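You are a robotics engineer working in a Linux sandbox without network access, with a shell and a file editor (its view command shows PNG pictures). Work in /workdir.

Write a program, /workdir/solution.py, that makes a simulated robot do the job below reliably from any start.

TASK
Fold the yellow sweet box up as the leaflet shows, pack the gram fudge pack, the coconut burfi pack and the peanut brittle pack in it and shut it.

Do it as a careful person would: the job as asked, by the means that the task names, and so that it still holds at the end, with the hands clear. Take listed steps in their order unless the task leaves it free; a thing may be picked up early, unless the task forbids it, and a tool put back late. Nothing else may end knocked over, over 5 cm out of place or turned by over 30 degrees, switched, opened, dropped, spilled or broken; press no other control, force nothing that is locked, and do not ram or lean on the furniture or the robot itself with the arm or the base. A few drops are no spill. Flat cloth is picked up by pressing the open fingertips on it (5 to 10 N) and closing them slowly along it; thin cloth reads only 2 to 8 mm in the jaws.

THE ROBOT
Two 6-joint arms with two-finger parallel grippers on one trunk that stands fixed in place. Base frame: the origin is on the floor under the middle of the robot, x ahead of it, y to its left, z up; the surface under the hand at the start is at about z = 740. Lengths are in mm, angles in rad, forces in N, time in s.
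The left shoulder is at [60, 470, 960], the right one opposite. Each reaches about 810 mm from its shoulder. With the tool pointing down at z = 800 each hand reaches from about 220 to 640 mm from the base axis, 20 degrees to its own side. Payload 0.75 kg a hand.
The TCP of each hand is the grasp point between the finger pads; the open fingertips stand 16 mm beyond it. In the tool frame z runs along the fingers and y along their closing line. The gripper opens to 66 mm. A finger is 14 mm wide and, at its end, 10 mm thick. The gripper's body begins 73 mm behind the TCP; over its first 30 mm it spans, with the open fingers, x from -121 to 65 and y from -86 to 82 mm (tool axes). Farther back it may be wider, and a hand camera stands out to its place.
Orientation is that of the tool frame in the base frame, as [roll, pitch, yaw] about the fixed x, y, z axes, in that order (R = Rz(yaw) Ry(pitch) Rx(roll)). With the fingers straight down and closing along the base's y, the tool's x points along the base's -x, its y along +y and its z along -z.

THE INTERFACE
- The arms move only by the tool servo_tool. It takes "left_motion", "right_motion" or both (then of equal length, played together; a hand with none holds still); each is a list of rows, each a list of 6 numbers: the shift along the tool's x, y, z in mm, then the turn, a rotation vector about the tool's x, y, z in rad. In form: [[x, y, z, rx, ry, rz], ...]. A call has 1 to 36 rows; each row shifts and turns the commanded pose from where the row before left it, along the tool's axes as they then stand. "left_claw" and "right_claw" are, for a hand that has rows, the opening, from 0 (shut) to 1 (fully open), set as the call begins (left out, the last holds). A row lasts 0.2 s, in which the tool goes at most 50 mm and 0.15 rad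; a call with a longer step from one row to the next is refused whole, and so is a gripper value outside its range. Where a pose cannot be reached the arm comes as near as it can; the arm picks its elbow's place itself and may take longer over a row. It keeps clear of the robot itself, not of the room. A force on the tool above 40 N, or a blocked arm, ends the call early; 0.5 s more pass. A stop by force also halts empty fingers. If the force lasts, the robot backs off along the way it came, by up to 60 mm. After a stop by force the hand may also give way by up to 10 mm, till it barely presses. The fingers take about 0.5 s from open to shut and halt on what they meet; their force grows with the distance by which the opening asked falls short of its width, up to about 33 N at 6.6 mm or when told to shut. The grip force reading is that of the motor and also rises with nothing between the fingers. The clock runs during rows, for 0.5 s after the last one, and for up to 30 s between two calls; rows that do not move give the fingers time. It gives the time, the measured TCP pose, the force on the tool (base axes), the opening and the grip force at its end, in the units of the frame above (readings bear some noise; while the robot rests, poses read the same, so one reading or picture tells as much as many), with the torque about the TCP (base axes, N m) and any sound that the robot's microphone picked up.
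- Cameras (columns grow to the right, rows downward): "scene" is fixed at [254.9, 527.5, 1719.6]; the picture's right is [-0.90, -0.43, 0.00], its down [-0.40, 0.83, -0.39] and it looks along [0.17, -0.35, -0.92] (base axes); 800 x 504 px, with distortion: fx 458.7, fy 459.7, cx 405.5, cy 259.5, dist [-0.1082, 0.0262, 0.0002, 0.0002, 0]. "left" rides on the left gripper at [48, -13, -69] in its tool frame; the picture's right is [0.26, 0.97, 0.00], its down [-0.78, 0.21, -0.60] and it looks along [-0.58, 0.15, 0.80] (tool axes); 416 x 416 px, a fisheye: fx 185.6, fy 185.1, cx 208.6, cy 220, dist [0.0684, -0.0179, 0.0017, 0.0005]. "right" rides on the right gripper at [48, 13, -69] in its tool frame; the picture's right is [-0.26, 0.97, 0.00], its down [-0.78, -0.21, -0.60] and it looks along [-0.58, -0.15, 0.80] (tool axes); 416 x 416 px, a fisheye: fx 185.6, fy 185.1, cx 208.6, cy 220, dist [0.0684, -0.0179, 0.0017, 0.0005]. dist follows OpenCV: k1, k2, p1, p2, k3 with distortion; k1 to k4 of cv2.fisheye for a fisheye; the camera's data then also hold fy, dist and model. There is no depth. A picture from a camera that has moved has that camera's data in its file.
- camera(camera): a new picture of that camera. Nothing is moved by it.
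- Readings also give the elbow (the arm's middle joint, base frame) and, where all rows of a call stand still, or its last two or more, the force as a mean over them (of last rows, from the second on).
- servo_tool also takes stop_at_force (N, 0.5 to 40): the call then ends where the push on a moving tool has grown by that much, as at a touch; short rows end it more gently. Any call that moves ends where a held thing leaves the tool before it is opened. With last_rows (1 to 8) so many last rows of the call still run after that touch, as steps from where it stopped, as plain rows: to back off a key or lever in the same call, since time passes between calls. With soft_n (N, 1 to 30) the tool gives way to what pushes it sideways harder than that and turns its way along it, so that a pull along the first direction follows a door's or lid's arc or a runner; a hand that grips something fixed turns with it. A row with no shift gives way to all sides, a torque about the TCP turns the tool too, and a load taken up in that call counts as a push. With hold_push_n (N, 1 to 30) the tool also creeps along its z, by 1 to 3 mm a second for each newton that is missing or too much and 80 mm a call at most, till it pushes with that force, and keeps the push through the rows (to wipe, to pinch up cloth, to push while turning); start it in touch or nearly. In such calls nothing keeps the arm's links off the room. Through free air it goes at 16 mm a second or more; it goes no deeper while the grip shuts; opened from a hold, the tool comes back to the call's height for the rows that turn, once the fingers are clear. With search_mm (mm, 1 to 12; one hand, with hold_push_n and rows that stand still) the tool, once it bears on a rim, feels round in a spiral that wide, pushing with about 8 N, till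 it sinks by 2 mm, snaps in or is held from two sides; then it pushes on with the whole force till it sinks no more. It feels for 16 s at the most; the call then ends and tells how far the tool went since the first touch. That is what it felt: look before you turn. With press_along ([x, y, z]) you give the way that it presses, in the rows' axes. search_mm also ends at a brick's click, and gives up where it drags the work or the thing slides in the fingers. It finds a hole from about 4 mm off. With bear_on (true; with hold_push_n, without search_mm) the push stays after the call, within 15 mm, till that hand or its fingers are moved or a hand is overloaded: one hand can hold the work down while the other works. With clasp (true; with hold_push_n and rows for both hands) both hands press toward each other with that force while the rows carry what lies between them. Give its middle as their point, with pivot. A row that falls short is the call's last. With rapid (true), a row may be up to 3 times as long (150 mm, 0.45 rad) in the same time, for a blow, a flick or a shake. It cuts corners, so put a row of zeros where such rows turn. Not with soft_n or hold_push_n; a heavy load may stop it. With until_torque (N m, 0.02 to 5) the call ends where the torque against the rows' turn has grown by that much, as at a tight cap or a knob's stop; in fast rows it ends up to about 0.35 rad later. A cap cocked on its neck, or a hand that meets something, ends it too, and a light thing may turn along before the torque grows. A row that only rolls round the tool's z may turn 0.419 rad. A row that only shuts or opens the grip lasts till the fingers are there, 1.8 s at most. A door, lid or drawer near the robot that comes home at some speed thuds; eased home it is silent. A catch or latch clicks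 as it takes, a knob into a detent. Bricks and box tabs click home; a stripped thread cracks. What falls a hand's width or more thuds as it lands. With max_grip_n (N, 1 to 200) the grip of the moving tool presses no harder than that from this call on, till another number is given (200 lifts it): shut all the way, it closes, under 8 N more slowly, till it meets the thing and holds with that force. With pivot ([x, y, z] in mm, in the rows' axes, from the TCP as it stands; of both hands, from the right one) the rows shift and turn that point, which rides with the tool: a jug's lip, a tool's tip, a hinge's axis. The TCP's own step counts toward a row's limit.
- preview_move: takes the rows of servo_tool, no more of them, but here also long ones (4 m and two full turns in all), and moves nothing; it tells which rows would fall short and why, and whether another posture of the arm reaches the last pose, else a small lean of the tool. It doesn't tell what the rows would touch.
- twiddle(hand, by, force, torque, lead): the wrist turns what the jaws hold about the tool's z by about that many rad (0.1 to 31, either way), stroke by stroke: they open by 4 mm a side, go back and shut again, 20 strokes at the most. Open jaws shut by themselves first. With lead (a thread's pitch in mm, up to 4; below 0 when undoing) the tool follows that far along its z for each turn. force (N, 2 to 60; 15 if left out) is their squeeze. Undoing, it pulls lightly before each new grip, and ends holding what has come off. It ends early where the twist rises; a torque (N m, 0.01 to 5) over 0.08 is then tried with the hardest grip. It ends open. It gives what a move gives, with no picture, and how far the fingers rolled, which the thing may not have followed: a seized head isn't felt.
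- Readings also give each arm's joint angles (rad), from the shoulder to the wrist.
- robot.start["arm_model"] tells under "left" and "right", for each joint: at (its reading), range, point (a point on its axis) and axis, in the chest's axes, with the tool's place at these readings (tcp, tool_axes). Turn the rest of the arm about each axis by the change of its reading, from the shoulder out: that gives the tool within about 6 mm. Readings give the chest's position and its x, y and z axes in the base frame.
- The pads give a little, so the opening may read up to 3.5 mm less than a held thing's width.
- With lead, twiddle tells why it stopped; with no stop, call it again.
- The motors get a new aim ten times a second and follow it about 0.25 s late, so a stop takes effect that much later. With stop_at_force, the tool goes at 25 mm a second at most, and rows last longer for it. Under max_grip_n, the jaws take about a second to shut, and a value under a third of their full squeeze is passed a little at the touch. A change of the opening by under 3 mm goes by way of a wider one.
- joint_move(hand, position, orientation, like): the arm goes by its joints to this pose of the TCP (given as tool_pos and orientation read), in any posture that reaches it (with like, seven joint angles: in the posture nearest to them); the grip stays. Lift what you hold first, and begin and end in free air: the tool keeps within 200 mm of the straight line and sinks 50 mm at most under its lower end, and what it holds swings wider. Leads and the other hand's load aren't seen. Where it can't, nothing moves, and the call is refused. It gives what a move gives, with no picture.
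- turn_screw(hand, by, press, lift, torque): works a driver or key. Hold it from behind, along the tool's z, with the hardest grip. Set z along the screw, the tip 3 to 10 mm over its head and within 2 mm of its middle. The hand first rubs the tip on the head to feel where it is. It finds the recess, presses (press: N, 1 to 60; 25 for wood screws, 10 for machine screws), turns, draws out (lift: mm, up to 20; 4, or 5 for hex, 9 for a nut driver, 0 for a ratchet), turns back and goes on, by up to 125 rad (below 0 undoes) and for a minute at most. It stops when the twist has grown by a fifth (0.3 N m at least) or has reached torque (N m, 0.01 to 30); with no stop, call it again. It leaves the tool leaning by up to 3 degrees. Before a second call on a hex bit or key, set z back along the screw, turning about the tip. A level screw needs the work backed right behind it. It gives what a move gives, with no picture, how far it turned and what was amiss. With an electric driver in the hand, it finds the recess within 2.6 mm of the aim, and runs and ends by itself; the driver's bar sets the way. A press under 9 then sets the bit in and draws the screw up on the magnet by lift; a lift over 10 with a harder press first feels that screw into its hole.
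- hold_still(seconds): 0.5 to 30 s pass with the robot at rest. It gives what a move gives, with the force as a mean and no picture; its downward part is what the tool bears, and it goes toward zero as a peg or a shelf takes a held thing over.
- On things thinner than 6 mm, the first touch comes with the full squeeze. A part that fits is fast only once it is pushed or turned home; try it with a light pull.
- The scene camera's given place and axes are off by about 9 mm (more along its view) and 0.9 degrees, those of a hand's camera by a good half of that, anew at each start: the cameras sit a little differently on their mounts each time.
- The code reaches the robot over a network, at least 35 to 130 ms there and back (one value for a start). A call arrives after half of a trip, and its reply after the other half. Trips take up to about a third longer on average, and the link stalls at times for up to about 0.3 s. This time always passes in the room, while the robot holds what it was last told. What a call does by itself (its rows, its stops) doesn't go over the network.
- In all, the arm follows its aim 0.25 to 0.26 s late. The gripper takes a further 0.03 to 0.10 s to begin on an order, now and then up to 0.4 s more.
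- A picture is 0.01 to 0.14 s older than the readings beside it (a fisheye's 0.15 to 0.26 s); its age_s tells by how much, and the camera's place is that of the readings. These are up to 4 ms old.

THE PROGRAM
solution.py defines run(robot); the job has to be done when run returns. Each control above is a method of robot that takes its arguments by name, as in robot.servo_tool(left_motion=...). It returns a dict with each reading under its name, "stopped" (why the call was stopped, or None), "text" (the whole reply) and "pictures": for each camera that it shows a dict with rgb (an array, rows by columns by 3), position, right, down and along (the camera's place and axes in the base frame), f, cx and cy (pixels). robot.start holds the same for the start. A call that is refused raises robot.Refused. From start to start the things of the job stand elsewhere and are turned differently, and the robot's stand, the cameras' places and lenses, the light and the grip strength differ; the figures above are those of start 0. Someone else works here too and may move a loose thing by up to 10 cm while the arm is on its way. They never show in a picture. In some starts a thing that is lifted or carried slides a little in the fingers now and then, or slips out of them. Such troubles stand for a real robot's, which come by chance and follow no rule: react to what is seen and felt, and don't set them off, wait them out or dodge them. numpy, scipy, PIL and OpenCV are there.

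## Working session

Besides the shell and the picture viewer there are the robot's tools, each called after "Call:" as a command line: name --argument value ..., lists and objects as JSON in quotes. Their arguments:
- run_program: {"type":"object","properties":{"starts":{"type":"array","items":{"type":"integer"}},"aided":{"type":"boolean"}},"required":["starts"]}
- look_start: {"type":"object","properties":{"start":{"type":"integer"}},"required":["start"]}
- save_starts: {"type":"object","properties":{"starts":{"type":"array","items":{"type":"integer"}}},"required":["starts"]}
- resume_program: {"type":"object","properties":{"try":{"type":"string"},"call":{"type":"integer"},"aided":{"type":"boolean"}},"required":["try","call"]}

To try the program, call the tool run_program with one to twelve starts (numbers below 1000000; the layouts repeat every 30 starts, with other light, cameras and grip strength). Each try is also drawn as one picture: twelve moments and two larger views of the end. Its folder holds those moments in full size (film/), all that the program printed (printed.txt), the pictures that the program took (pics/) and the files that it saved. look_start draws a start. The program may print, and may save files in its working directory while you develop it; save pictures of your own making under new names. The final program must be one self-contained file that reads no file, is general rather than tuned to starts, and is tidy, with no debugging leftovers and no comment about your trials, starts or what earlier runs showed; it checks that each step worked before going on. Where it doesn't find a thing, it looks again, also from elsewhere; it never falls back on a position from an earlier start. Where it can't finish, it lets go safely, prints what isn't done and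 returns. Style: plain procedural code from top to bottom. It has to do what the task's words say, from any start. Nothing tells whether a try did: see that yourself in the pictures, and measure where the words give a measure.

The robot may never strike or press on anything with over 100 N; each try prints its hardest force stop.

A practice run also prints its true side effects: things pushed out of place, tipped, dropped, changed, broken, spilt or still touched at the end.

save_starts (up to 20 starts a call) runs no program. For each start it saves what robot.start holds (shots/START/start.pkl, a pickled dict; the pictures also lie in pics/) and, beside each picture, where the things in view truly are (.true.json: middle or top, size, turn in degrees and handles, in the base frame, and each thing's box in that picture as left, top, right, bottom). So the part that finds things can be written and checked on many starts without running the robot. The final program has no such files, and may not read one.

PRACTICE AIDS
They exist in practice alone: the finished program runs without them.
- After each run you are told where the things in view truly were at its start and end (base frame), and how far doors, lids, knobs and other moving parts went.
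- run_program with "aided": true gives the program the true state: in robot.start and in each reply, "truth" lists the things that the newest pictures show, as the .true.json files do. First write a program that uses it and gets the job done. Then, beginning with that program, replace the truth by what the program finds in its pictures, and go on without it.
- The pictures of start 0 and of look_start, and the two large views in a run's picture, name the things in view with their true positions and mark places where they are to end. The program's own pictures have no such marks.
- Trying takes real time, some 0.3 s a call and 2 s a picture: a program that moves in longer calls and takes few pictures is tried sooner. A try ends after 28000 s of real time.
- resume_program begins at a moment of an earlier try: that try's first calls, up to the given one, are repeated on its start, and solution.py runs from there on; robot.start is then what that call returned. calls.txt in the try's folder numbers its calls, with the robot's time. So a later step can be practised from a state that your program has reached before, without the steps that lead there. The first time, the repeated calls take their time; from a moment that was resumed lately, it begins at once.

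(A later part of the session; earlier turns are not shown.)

```bash
cd /workdir && ls && wc -l src/*.py
```

```text
b
dev
lastlog
pics
runs
shots
sl
solution.py
src
start0
tmp
tr
  364 src/a_arm.py
  258 src/b_cam.py
  139 src/c_survey.py
   60 src/d_box.py
  337 src/e_track.py
  402 src/f_fold.py
  216 src/g_pack.py
  287 src/h_job.py
 2063 total
```

```bash
cd /workdir && cat src/a_arm.py src/b_cam.py
```

```text
"""Folds the yellow sweet box, packs the three sweet packs in it and shuts it.

Lengths are in mm. Poses are 4 x 4 matrices. The box frame has its origin in the
middle of the box's floor, x to the right and y toward the lid.
"""
from itertools import product

import cv2
import numpy as np
from scipy.ndimage import map_coordinates
from scipy.optimize import least_squares
from scipy.spatial.transform import Rotation, Slerp

TABLE = 740.0
HANDS = ("left", "right")
SIDE = {"left": -1.0, "right": 1.0}
UP = np.array([0.0, 0.0, 1.0])

UPPER_ARM, ELBOW_OFFSET, FOREARM, HAND_LENGTH = 300.0, 59.55, 300.0, 199.7
JOINT_LOW = np.array([-3.0, -1.8, 0.3, -3.0, 0.15, -3.0])
JOINT_HIGH = np.array([3.0, 1.18, 3.05, 3.0, 2.15, 3.0])
JOINT_STIFFNESS = np.array([43.0, 265.0, 227.0, 10.4, 37.0, 10.4])
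JOINT_LAG = np.radians([0.15, 1.1, 0.27, 0.15, 0.22, 0.15])
TIP, PAD, OPENING = 16.0, 10.0, 66.0

world = {}


class Trouble(Exception):
    """A step did not work and cannot be put right."""


# ---------------------------------------------------------------- geometry

def unit(v):
    v = np.asarray(v, float)
    return v / np.linalg.norm(v)


def sind(degrees):
    return np.sin(np.radians(degrees))


def cosd(degrees):
    return np.cos(np.radians(degrees))


def wrap(degrees):
    return (degrees + 180.0) % 360.0 - 180.0


def rot_y(a):
    c, s = np.cos(a), np.sin(a)
    return np.array([[c, 0, s], [0, 1, 0], [-s, 0, c]])


def rot_z(a):
    c, s = np.cos(a), np.sin(a)
    return np.array([[c, -s, 0], [s, c, 0], [0, 0, 1]])


def rotation(vector):
    return cv2.Rodrigues(np.asarray(vector, float))[0]


def rotation_vector(matrix):
    return Rotation.from_matrix(matrix).as_rotvec()


def pose(position=(0, 0, 0), axes=np.eye(3)):
    result = np.eye(4)
    result[:3, :3], result[:3, 3] = axes, position
    return result


def inverse(p):
    return pose(-p[:3, :3].T @ p[:3, 3], p[:3, :3].T)


def apply(p, points):
    return np.asarray(points, float) @ p[:3, :3].T + p[:3, 3]


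def turn_about(point, axis, degrees):
    axes = rotation(unit(axis) * np.radians(degrees))
    return pose(point - axes @ np.asarray(point, float), axes)


def flat_pose(x, y, yaw, z=TABLE):
    return pose((x, y, z), rot_z(np.radians(yaw)))


def yaw_of(p):
    return np.degrees(np.arctan2(p[1, 0], p[0, 0]))


def tool_axes(along, closing):
    z = unit(along)
    y = unit(closing - z * (np.asarray(closing, float) @ z))
    return np.column_stack([np.cross(y, z), y, z])


def leaning(heading, tilt):
    """The direction that points down, tilted toward a heading."""
    return np.array([cosd(heading) * sind(tilt), sind(heading) * sind(tilt), -cosd(tilt)])


def tool_at(point, axes, spot=(0, 0, TIP)):
    """The tool pose that puts a spot of the tool on a point."""
    return pose(np.asarray(point, float) - axes @ np.asarray(spot, float), axes)


def raised(p, height):
    return pose(UP * height) @ p


# ---------------------------------------------------------------- the arms

def arm_points(hand, q):
    """The tool pose, the elbow and the wrist for these joint angles."""
    axes = rot_z(SIDE[hand] * q[0]) @ rot_y(q[1])
    elbow = world["shoulder"][hand] + axes @ [ELBOW_OFFSET, 0, UPPER_ARM]
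    axes = axes @ rot_y(q[2])
    wrist = elbow + axes[:, 2] * FOREARM
    axes = axes @ rot_z(SIDE[hand] * q[3]) @ rot_y(q[4]) @ rot_z(SIDE[hand] * q[5])
    return pose(wrist + axes[:, 2] * HAND_LENGTH, axes), elbow, wrist


def forward(hand, q):
    return arm_points(hand, q)[0]


def joints_for(hand, p):
    """The joint angles for a tool pose; beyond reach, those of the stretched arm."""
    wrist = p[:3, 3] - p[:3, 2] * HAND_LENGTH - world["shoulder"][hand]
    upper, skew = np.hypot(ELBOW_OFFSET, UPPER_ARM), np.arctan2(ELBOW_OFFSET, UPPER_ARM)
    bend = np.arccos(np.clip((wrist @ wrist - upper ** 2 - FOREARM ** 2) / (2 * upper * FOREARM), -1, 1))
    heading = np.arctan2(wrist[1], wrist[0])
    lift = (np.arctan2(np.hypot(wrist[0], wrist[1]), wrist[2]) - skew
            - np.arctan2(FOREARM * np.sin(bend), upper + FOREARM * np.cos(bend)))
    m = (rot_z(heading) @ rot_y(lift + bend + skew)).T @ p[:3, :3]
    s = SIDE[hand]
    return np.array([s * heading, lift, bend + skew, s * np.arctan2(m[1, 2], m[0, 2]),
                     np.arccos(np.clip(m[2, 2], -1, 1)), s * np.arctan2(m[2, 1], -m[2, 0])])


def room_in_joints(hand, poses):
    """How far (rad) the joints stay from their ends through these poses; below 0 they are out of reach."""
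    q = np.array([joints_for(hand, p) for p in poses]) - world["offset"][hand]
    if np.any(np.abs(np.diff(q, axis=0)) > np.pi):
        return -1.0
    return min((q - JOINT_LOW).min(), (JOINT_HIGH - q).min())


def jacobian(hand, q):
    """The tool's shift (m) and turn per joint angle."""
    here = forward(hand, q)
    columns = []
    for step in 1e-5 * np.eye(6):
        there = forward(hand, q + step)
        spin = there[:3, :3] @ here[:3, :3].T
        columns.append(np.r_[(there[:3, 3] - here[:3, 3]) / 1000, spin[2, 1], spin[0, 2], spin[1, 0]] / 1e-5)
    return np.array(columns).T


def read_pose(hand):
    reply = world["reply"]
    return pose(reply[hand + "_tool_pos"], Rotation.from_euler("xyz", reply[hand + "_orientation"]).as_matrix())


def read_joints(hand):
    coarse = np.delete(world["reply"][hand + "_joint angles"], 2)
    fine = joints_for(hand, read_pose(hand))
    return fine if np.abs(fine - coarse).max() < 0.02 else coarse


def true_joints(hand):
    return read_joints(hand) + world["offset"][hand]


def true_pose(hand):
    return forward(hand, true_joints(hand))


def aimed_pose(hand):
    return forward(hand, world["aim"][hand])


def miss_of(hand):
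    """How far the hand stands from where it is aimed."""
    return (true_pose(hand) - aimed_pose(hand))[:3, 3]


def gap(hand):
    return world["reply"][hand + "_finger_gap"]


def friction_and_sag(hand, q):
    """How far each joint lags behind its command, and how far the weight pulls it."""
    tool, elbow, wrist = arm_points(hand, q)
    out = rot_z(SIDE[hand] * q[0])[:, 0]
    levers = (np.array([elbow, wrist, tool[:3, 3]]) - world["shoulder"][hand]) @ out
    load = levers @ [0.0092, 0.0092, 0.004]
    return JOINT_LAG, np.radians([0, 0.2 * load - 0.95, 0.1, 0, 0, 0])


def start_arms(robot):
    start = robot.start
    world.update(robot=robot, reply=start, clicks=0, pinned={})
    world["shoulder"] = {h: np.array(start["arm_model"][h]["point"][1]) + [0, 0, 960] for h in HANDS}
    for key in ("offset", "lead", "trim"):
        world[key] = {h: np.zeros(6) for h in HANDS}
    world["push"] = {h: np.zeros(3) for h in HANDS}
    world["spot"] = {h: np.zeros(3) for h in HANDS}
    world["aim"] = {h: read_joints(h) for h in HANDS}
    world["command"] = {h: read_pose(h) for h in HANDS}


def between(a, b, count):
    turns = Slerp([0, 1], Rotation.from_matrix([a[:3, :3], b[:3, :3]]))
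    return [pose(a[:3, 3] + (b[:3, 3] - a[:3, 3]) * t, turns(t).as_matrix())
            for t in np.arange(1, count + 1) / count]


def steps_between(a, b, step, turn):
    angle = np.linalg.norm(rotation_vector(a[:3, :3].T @ b[:3, :3]))
    return max(1, int(np.ceil(max(np.linalg.norm(b[:3, 3] - a[:3, 3]) / step, angle / turn) - 1e-6)))


def joint_path(hand, poses, step=25.0, turn=0.1):
    """Joint angles along straight lines through the poses."""
    way = [aimed_pose(hand)]
    for goal in poses:
        way += between(way[-1], goal, steps_between(way[-1], goal, step, turn))
    if len(way) > 1 and room_in_joints(hand, way[1:]) < 0:
        raise Trouble(f"the {hand} arm cannot reach where it is needed")
    return [joints_for(hand, p) for p in way[1:]]


def spring_for(hand, q, force):
    """How far the joints give way when the hand presses with this force at its spot of contact."""
    lever = forward(hand, q)[:3, :3] @ world["spot"][hand] / 1000
    return jacobian(hand, q).T @ np.r_[force, np.cross(lever, force)] / JOINT_STIFFNESS


def command_for(hand, q):
    """The pose to command so that the soft joints come to q and press with the hand's push."""
    lag, sag = friction_and_sag(hand, q)
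    world["lead"][hand] = np.clip(world["lead"][hand] + 12 * (q - world["aim"][hand]), -lag, lag)
    world["aim"][hand] = q
    spring = spring_for(hand, q, world["push"][hand])
    return forward(hand, q - world["offset"][hand] + world["lead"][hand] + world["trim"][hand] + spring - sag)


def play(paths, grips=None, parts=1, carrying=False, **options):
    """Plays joint paths, one entry a row. Returns False if they were cut short."""
    count = max(len(path) for path in paths.values())
    rows = {hand: [] for hand in paths}
    for i in range(count):
        goals = {h: command_for(h, path[min(i, len(path) - 1)]) for h, path in paths.items()}
        pieces = max(parts, *(steps_between(world["command"][h], goals[h], 48.0, 0.145) for h in paths))
        for hand in paths:
            for p in between(world["command"][hand], goals[hand], pieces):
                step = inverse(world["command"][hand]) @ p
                rows[hand].append(np.r_[step[:3, 3], rotation_vector(step[:3, :3])].tolist())
                world["command"][hand] = p
    for first in range(0, max(len(r) for r in rows.values()), 36):
        call = {hand + "_motion": rows[hand][first:first + 36] for hand in paths}
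        for hand, width in (grips or {}).items():
            call[hand + "_claw"] = float(np.clip(width / OPENING, 0, 1))
        note(world["robot"].servo_tool(**call, **options))
        if world["reply"]["stopped"] or any("out of reach" in key for key in world["reply"]):
            return recover(paths, grips, carrying)
    return True


def note(reply):
    world["reply"] = reply
    world["clicks"] += str(reply.get("heard", "")).count("click")


def recover(paths, grips, carrying):
    """A stop leaves both hands slack. One that was not at fault presses again; after a harmless stop all goes on."""
    why = str(world["reply"]["stopped"])
    world["command"] = {hand: read_pose(hand) for hand in HANDS}
    idle = [hand for hand in HANDS if hand not in paths]
    overloaded = [hand for hand in idle if hand + " hand" in why and np.linalg.norm(world["push"][hand]) > 8]
    for hand in overloaded:
        world["push"][hand] = 0.8 * world["push"][hand]
    if overloaded or ("left the tool" in why and not carrying):
        return play({hand: rest_of(hand, paths.get(hand, [world["aim"][hand]])) for hand in HANDS}, grips, 3, carrying)
    for hand in HANDS:
        if hand in paths or not world["push"][hand].any():
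            world["aim"][hand] = true_joints(hand)
            world["lead"][hand], world["trim"][hand], world["push"][hand] = np.zeros(6), np.zeros(6), np.zeros(3)
    for hand in idle:
        if world["push"][hand].any():
            play({hand: [world["aim"][hand]]}, parts=6)
    return False


def realign():
    """A stop between two calls goes unreported: the free left hand then misses its aim, or the right is slack."""
    if np.linalg.norm(miss_of("left")) > 9:
        world["command"]["left"] = true_pose("left") @ inverse(aimed_pose("left")) @ world["command"]["left"]
    if world["push"]["right"][2] < -8 and world["reply"]["right_ft_force"][2] < 5:
        world["command"]["right"] = read_pose("right")
        play({"right": [world["aim"]["right"]]}, parts=6)


def rest_of(hand, path):
    return path[np.linalg.norm(np.array(path) - true_joints(hand), axis=1).argmin():]


def move(hand, *poses, grip=None, step=25.0, turn=0.1, wait=0, **options):
    """Moves a hand along straight lines; the grip (mm) is set as the move begins."""
    path = joint_path(hand, poses, step, turn) or [world["aim"][hand]]
    return play({hand: path + [path[-1]] * wait}, None if grip is None else {hand: grip}, **options)


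def pause(seconds):
    note(world["robot"].hold_still(seconds=seconds))


def set_grip(hand, width, wait=2, **options):
    return move(hand, grip=width, wait=wait, **options)


def press(hand, force, spot=None):
    """Leans the hand on what it touches with this force (N, base axes) at a spot of the tool."""
    q, before = world["aim"][hand], world["push"][hand]
    if spot is not None:
        world["spot"][hand] = np.asarray(spot, float)
    change = np.asarray(force, float) - before
    world["lead"][hand] = np.clip(world["lead"][hand] + 6 * spring_for(hand, q, change), -JOINT_LAG, JOINT_LAG)
    world["push"][hand] = np.asarray(force, float)
    return play({hand: [q]}, parts=int(np.linalg.norm(change) / 4) + 2)


def settle(hand, tolerance=1.2, tries=3):
    """Trims the command until the hand, in free air, stands where it is aimed."""
    for _ in range(tries):
        q = world["aim"][hand]
        miss = q - true_joints(hand)
        effect = jacobian(hand, q) * miss
        if np.linalg.norm(effect[:3].sum(1)) * 1000 < tolerance and np.linalg.norm(effect[3:].sum(1)) < 0.008:
            return
        matters = np.maximum(np.linalg.norm(effect[:3], axis=0) * 1000, np.abs(miss) * 120) > 0.4 * tolerance
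        lead = np.where(matters, np.sign(miss) * friction_and_sag(hand, q)[0], world["lead"][hand])
        onward = matters & (lead * world["lead"][hand] > 0)
        trim = world["trim"][hand] + np.where(onward, miss, np.where(matters, 0.5 * miss, 0))
        world["trim"][hand], world["lead"][hand] = np.clip(trim, -0.1, 0.1), lead
        move(hand)


def swing(hand, goal, grip=None, carrying=False):
    """Moves a hand along a path that is straight in the joints."""
    if room_in_joints(hand, [goal]) < 0:
        raise Trouble(f"the {hand} arm cannot reach where it is needed")
    q, target = world["aim"][hand], joints_for(hand, goal)
    count = int(max(np.abs(target - q).max() / 0.11, np.linalg.norm(goal[:3, 3] - aimed_pose(hand)[:3, 3]) / 32)) + 1
    world["trim"][hand] = np.zeros(6)
    path = [q + (target - q) * (i + 1) / count for i in range(count)]
    return play({hand: path}, None if grip is None else {hand: grip}, carrying=carrying)


# ---------------------------------------------------------------- cameras

def given_camera(picture):
    axes = np.column_stack([picture["right"], picture["down"], picture["along"]])
    return pose(picture["position"], Rotation.from_matrix(axes).as_matrix())


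def project(picture, camera, points):
    q = (np.asarray(points, float) - camera[:3, 3]) @ camera[:3, :3]
    k = picture["dist"]
    if picture["model"] == "fisheye":
        radius = np.hypot(q[..., 0], q[..., 1]) + 1e-9
        t = np.minimum(np.arctan2(radius, q[..., 2]), 1.7)
        scale = t * (1 + t ** 2 * (k[0] + t ** 2 * (k[1] + t ** 2 * (k[2] + t ** 2 * k[3])))) / radius
        x, y = q[..., 0] * scale, q[..., 1] * scale
    else:
        depth = np.maximum(q[..., 2], 1e-3)
        a, b = q[..., 0] / depth, q[..., 1] / depth
        r2 = np.minimum(a * a + b * b, 3.0)
        scale = 1 + r2 * (k[0] + r2 * (k[1] + r2 * k[4]))
        x = a * scale + 2 * k[2] * a * b + k[3] * (r2 + 2 * a * a)
        y = b * scale + k[2] * (r2 + 2 * b * b) + 2 * k[3] * a * b
    return np.stack([picture["f"] * x + picture["cx"], picture["fy"] * y + picture["cy"]], -1)


def sample(image, pixels):
    return map_coordinates(image, [pixels[..., 1], pixels[..., 0]], order=1)


def yellowness(rgb):
    """About 1 on the card and 0 on the table, whatever the light."""
    red, green, blue = np.moveaxis(rgb, -1, 0)
    return np.clip(7 * (2 * green - red - blue) / (red + green + blue + 20), 0, 1) * (green < 1.12 * red)


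def card_votes(rgb):
    """1 on the card, -1 on what is clearly not card, 0 on the dark robot."""
    return np.where(yellowness(rgb) > 0.45, 1, np.where(rgb.max(-1) > 80, -1, 0)).astype(np.float32)


def prepare(picture, name):
    """Adds to a picture what the searches need, and the arms' readings at that moment."""
    rgb = cv2.GaussianBlur(picture["rgb"].astype(np.float32), (0, 0), 0.7)
    return dict(picture, name=name, smooth=rgb, bright=rgb.max(-1), yellow=yellowness(rgb),
                joints={h: read_joints(h) for h in HANDS})


def look(name):
    if name in HANDS:
        pause(0.5)
    return prepare(world["robot"].camera(camera=name)["pictures"][name], name)


def camera_of(picture):
    name = picture["name"]
    if name == "scene":
        return world["mount"][name]
    return forward(name, picture["joints"][name] + world["offset"][name]) @ world["mount"][name]


def nudged(p, change):
    return pose(p[:3, 3] + change[:3], rotation(change[3:6]) @ p[:3, :3])


def image_normals(picture, camera, points, tangents, outward):
    """The pixels of edge points and the edges' outward normals in the picture."""
    pixels = project(picture, camera, points)
    along = project(picture, camera, points + 0.5 * tangents) - pixels
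    normals = np.stack([along[:, 1], -along[:, 0]], -1) / (np.linalg.norm(along, axis=1, keepdims=True) + 1e-9)
    sign = ((project(picture, camera, points + 0.5 * outward) - pixels) * normals).sum(1)
    return pixels, normals * np.where(sign < 0, -1, 1)[:, None]


def peaks(response, places):
    """The place and height of each row's maximum, and whether it is a true peak."""
    k = np.clip(response.argmax(1), 1, response.shape[1] - 2)
    a, b, c = (response[np.arange(len(k)), k + d] for d in (-1, 0, 1))
    shift = np.clip(0.5 * (a - c) / (a - 2 * b + c - 1e-9), -1, 1) * (places[1] - places[0])
    return places[k] + shift, b, (b >= a) & (b >= c) & (a > 0) & (c > 0)


def top_view(picture, image, xs, ys, height=TABLE):
    """An image made from a picture, resampled on a level grid; rows follow xs and columns ys."""
    grid = np.stack(np.meshgrid(xs, ys, [height], indexing="ij"), -1)[:, :, 0]
    pixels = project(picture, camera_of(picture), grid).astype(np.float32)
    return cv2.remap(image, pixels[..., 0], pixels[..., 1], cv2.INTER_LINEAR)


def match_shape(view, xs, ys, corners, yaws):
    """The x, y and yaw at which a flat shape best covers the high values of a top view, and a score up to 1."""
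    cell = xs[1] - xs[0]
    half, best = int(np.linalg.norm(corners, axis=1).max() / cell) + 5, (0, 0, 0, -1)
    for yaw in yaws:
        turned = corners @ rot_z(np.radians(yaw))[:2, :2].T / cell + half
        shape = cv2.fillPoly(np.zeros((2 * half + 1, 2 * half + 1), np.float32),
                             [np.round(turned[:, ::-1]).astype(np.int32)], 1)
        template = 2 * shape - cv2.dilate(shape, np.ones((9, 9)))
        scores = cv2.matchTemplate(np.pad(view, half), template, cv2.TM_CCORR) / shape.sum()
        row, column = np.unravel_index(scores.argmax(), scores.shape)
        best = max(best, (xs[row], ys[column], yaw, scores.max()), key=lambda b: b[3])
    return best


def climb(score, state, steps):
    """Changes a state's x, y and yaw in ever smaller steps for as long as the score grows."""
    best = score(state)
    for size in steps:
        moves = [sign * size * axis for axis in np.eye(len(state))[:3] * [[1], [1], [0.5]] for sign in (1, -1)]
        for _ in range(15):
            value, k = max((score(state + move), k) for k, move in enumerate(moves))
            if value <= best:
                break
            best, state = value, state + moves[k]
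    return state


# ---------------------------------------------------------------- calibration

CARD = 1.6
HALF_OUTLINE = np.array([
    (10, -133.2), (94, -133.2), (94, -131.7), (128, -129.5), (151.2, -114.5), (151.2, -66), (151.5, -62.2),
    (169.5, -62.2), (169.5, -59), (245.7, -56), (245.7, -44), (247.6, -43), (247.6, -20), (245.7, -19),
    (245.7, 19), (247.6, 20), (247.6, 43), (245.7, 44), (245.7, 56), (169.5, 59), (169.5, 62.2), (151.5, 62.2),
    (151.2, 66), (151.2, 115), (128, 130), (98, 132), (98, 137), (110, 141.5), (126.5, 153.5), (151.9, 185),
    (151.9, 226), (87.5, 249), (87.5, 254), (83.7, 254), (83.7, 300), (79.5, 310.5), (73.5, 316.5), (63, 321.2),
    (0, 321.2)])
OUTLINE = np.vstack([HALF_OUTLINE, HALF_OUTLINE[-2::-1] * [-1, 1]])


def edge_samples(corners, spacing=6.0):
    """Points, tangents and outward normals along a counterclockwise chain of corners."""
    points, tangents = [], []
    for a, b in zip(corners[:-1], corners[1:]):
        length = np.linalg.norm(b - a)
        count = max(1, int((length - 3) / spacing)) if length > 7 else 0
        for i in range(count):
            tangents.append(np.r_[(b - a) / length, 0])
            points.append(np.r_[a, 0] + tangents[-1] * (1.5 + (length - 3) * (i + 0.5) / count))
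    points, tangents = np.reshape(points, (-1, 3)), np.reshape(tangents, (-1, 3))
    return points, tangents, np.cross(tangents, UP)


def outline_edges(picture, camera, box, reach):
    """Finds the flat blank's outline within reach (pixels) of where it is expected."""
    points, tangents, outward = edge_samples(OUTLINE)
    points = points + UP * CARD
    pixels, normals = image_normals(picture, camera, apply(box, points), tangents @ box[:3, :3].T,
                                    outward @ box[:3, :3].T)
    places = np.arange(-reach - 2, reach + 2.01, 0.5)
    scan = pixels[:, None] + normals[:, None] * places[:, None]
    yellow, bright = sample(picture["yellow"], scan), sample(picture["bright"], scan)
    alike = np.minimum(bright[:, :-4], bright[:, 4:]) > 0.5 * np.maximum(bright[:, :-4], bright[:, 4:])
    fall = (yellow[:, :-4] - yellow[:, 4:]) * alike
    shift, height, good = peaks(fall, places[2:-2])
    good &= height > 0.25
    return points[good], (pixels + normals * shift[:, None])[good], normals[good]


def edge_misses(picture, camera, points, pixels, normals):
    return ((project(picture, camera, points) - pixels) * normals).sum(1)


def camera_on_blank(picture, box, reaches):
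    """The camera pose that best lays the blank's outline on the picture, and the edges found."""
    guess, change = camera_of(picture), np.zeros(6)
    scale = np.array([20, 20, 20, 0.07, 0.07, 0.07])
    for reach in reaches:
        points, pixels, normals = outline_edges(picture, nudged(guess, change * scale), box, reach)

        def misses(x):
            return np.r_[edge_misses(picture, nudged(guess, x * scale), apply(box, points), pixels, normals), x]

        change = least_squares(misses, change, loss="cauchy", f_scale=max(0.5, reach / 4)).x
    return (points, pixels, normals), np.abs(misses(change)[:-6])


def finger_edges(hand, opening):
    """Points, tangents and outward directions on the outline of the two fingertips."""
    points, tangents, outward = [], [], []
    for side in (-1, 1):
        far = side * SIDE[hand] > 0
        front, back = np.array([8.56, side * opening / 2, TIP]), np.array([-1.76, side * opening / 2, TIP])
        inside = np.array([3, side * (opening / 2 + 2), 0])
        lines = [(front, unit(back - front), np.linspace(2, 8, 6)),
                 (back, np.array([-0.099 if far else -0.211, 0, -1]), np.linspace(2, 18, 10)),
                 (front, np.array([0.244 if far else 0.218, side * 0.35, -1]), np.linspace(2, 18, 10))]
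        for origin, direction, places in lines:
            for t in places:
                points.append(origin + direction * t)
                tangents.append(direction)
                outward.append(unit(points[-1] - inside))
    return np.array(points), np.array(tangents), np.array(outward)


def find_fingers(picture, mount):
    """Finds the open fingertips in a hand's picture; they show how its camera sits."""
    points, tangents, outward = finger_edges(picture["name"], OPENING)
    normals = image_normals(picture, mount, points, tangents, outward)[1]
    red = picture["smooth"][..., 0]
    shifts = np.stack(np.meshgrid(*[np.arange(-13, 13.1)] * 3), -1).reshape(-1, 3)
    pixels = project(picture, mount, points - shifts[:, None])
    contrast = np.log((sample(red, pixels + 2 * normals) + 25) / (sample(red, pixels - 2 * normals) + 25))
    shift = shifts[np.clip(contrast, -0.5, 0.5).mean(1).argmax()]
    for reach in (4, 2, 2):
        pixels, places = project(picture, mount, points - shift), np.arange(-reach - 1, reach + 1.01, 0.25)
        scan = sample(red, pixels[:, None] + normals[:, None] * places[:, None])
        rise = scan[:, 8:] - scan[:, :-8]
        weight = np.maximum(rise - 0.5 * rise.max(1, keepdims=True), 0) + 1e-9
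        pixels = pixels + normals * ((weight * places[4:-4]).sum(1) / weight.sum(1))[:, None]
        good = rise.max(1) > 12
        shift = least_squares(lambda x: np.r_[edge_misses(picture, mount, points - x, pixels, normals) * good, x / 20],
                              shift, loss="cauchy", f_scale=0.5).x
    return shift, (points[good], pixels[good], normals[good])


def find_blank(pictures):
    """Searches the whole table for the flat blank. Returns x, y, yaw and a score up to 1."""
    xs, ys = np.arange(0, 900, 4.0), np.arange(-250, 800, 4.0)
    votes = sum(top_view(picture, card_votes(picture["smooth"]), xs, ys) for picture in pictures)
    return match_shape(np.clip(votes, -1, 1), xs, ys, OUTLINE, range(-180, 180, 3))


def calibrate(pictures, fingers):
    """Fits the joints' offsets, the cameras' mounts and the blank's place to pictures of the flat blank.

    Returns the camera's name for each picture that fits well."""
    place, mounts = np.array(world["place"]), world["given"]
    scale = np.r_[[20, 20, 5], [0.035] * 12, ([5] * 3 + [0.007] * 3) * 2, [8] * 3 + [0.012] * 3]

    def adopt(x):
        x = x * scale
        world["place"] = place + x[:3]
        world["offset"] = {"left": x[3:9], "right": x[9:15]}
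        world["mount"] = {name: nudged(mounts[name], x[i:i + 6])
                          for name, i in (("left", 15), ("right", 21), ("scene", 27))}
        return flat_pose(*world["place"])

    def misses(x):
        box = adopt(x)
        parts = [edge_misses(p, camera_of(p), apply(box, e[0]), e[1], e[2]) for p, e in views]
        parts += [edge_misses(p, world["mount"][p["name"]], *e) for p, e in fingers]
        return np.concatenate(parts + [x])

    views = []
    for picture in pictures:
        edges, miss = camera_on_blank(picture, flat_pose(*place), (24, 16, 10, 6, 4, 2.5))
        if np.sum(miss < 0.7) > max(35, 0.6 * len(miss)):
            views.append((picture, edges))
    x = least_squares(misses, np.zeros(len(scale)), loss="soft_l1", max_nfev=25).x
    for reach in (4, 2):
        box = adopt(x)
        views = [(p, outline_edges(p, camera_of(p), box, reach)) for p in pictures]
        x = least_squares(misses, x, loss="cauchy", f_scale=0.6, max_nfev=15).x
    box = adopt(x)
    return [p["name"] for p, (points, *found) in views
            if np.sum(np.abs(edge_misses(p, camera_of(p), apply(box, points), *found)) < 1) > 35]
```

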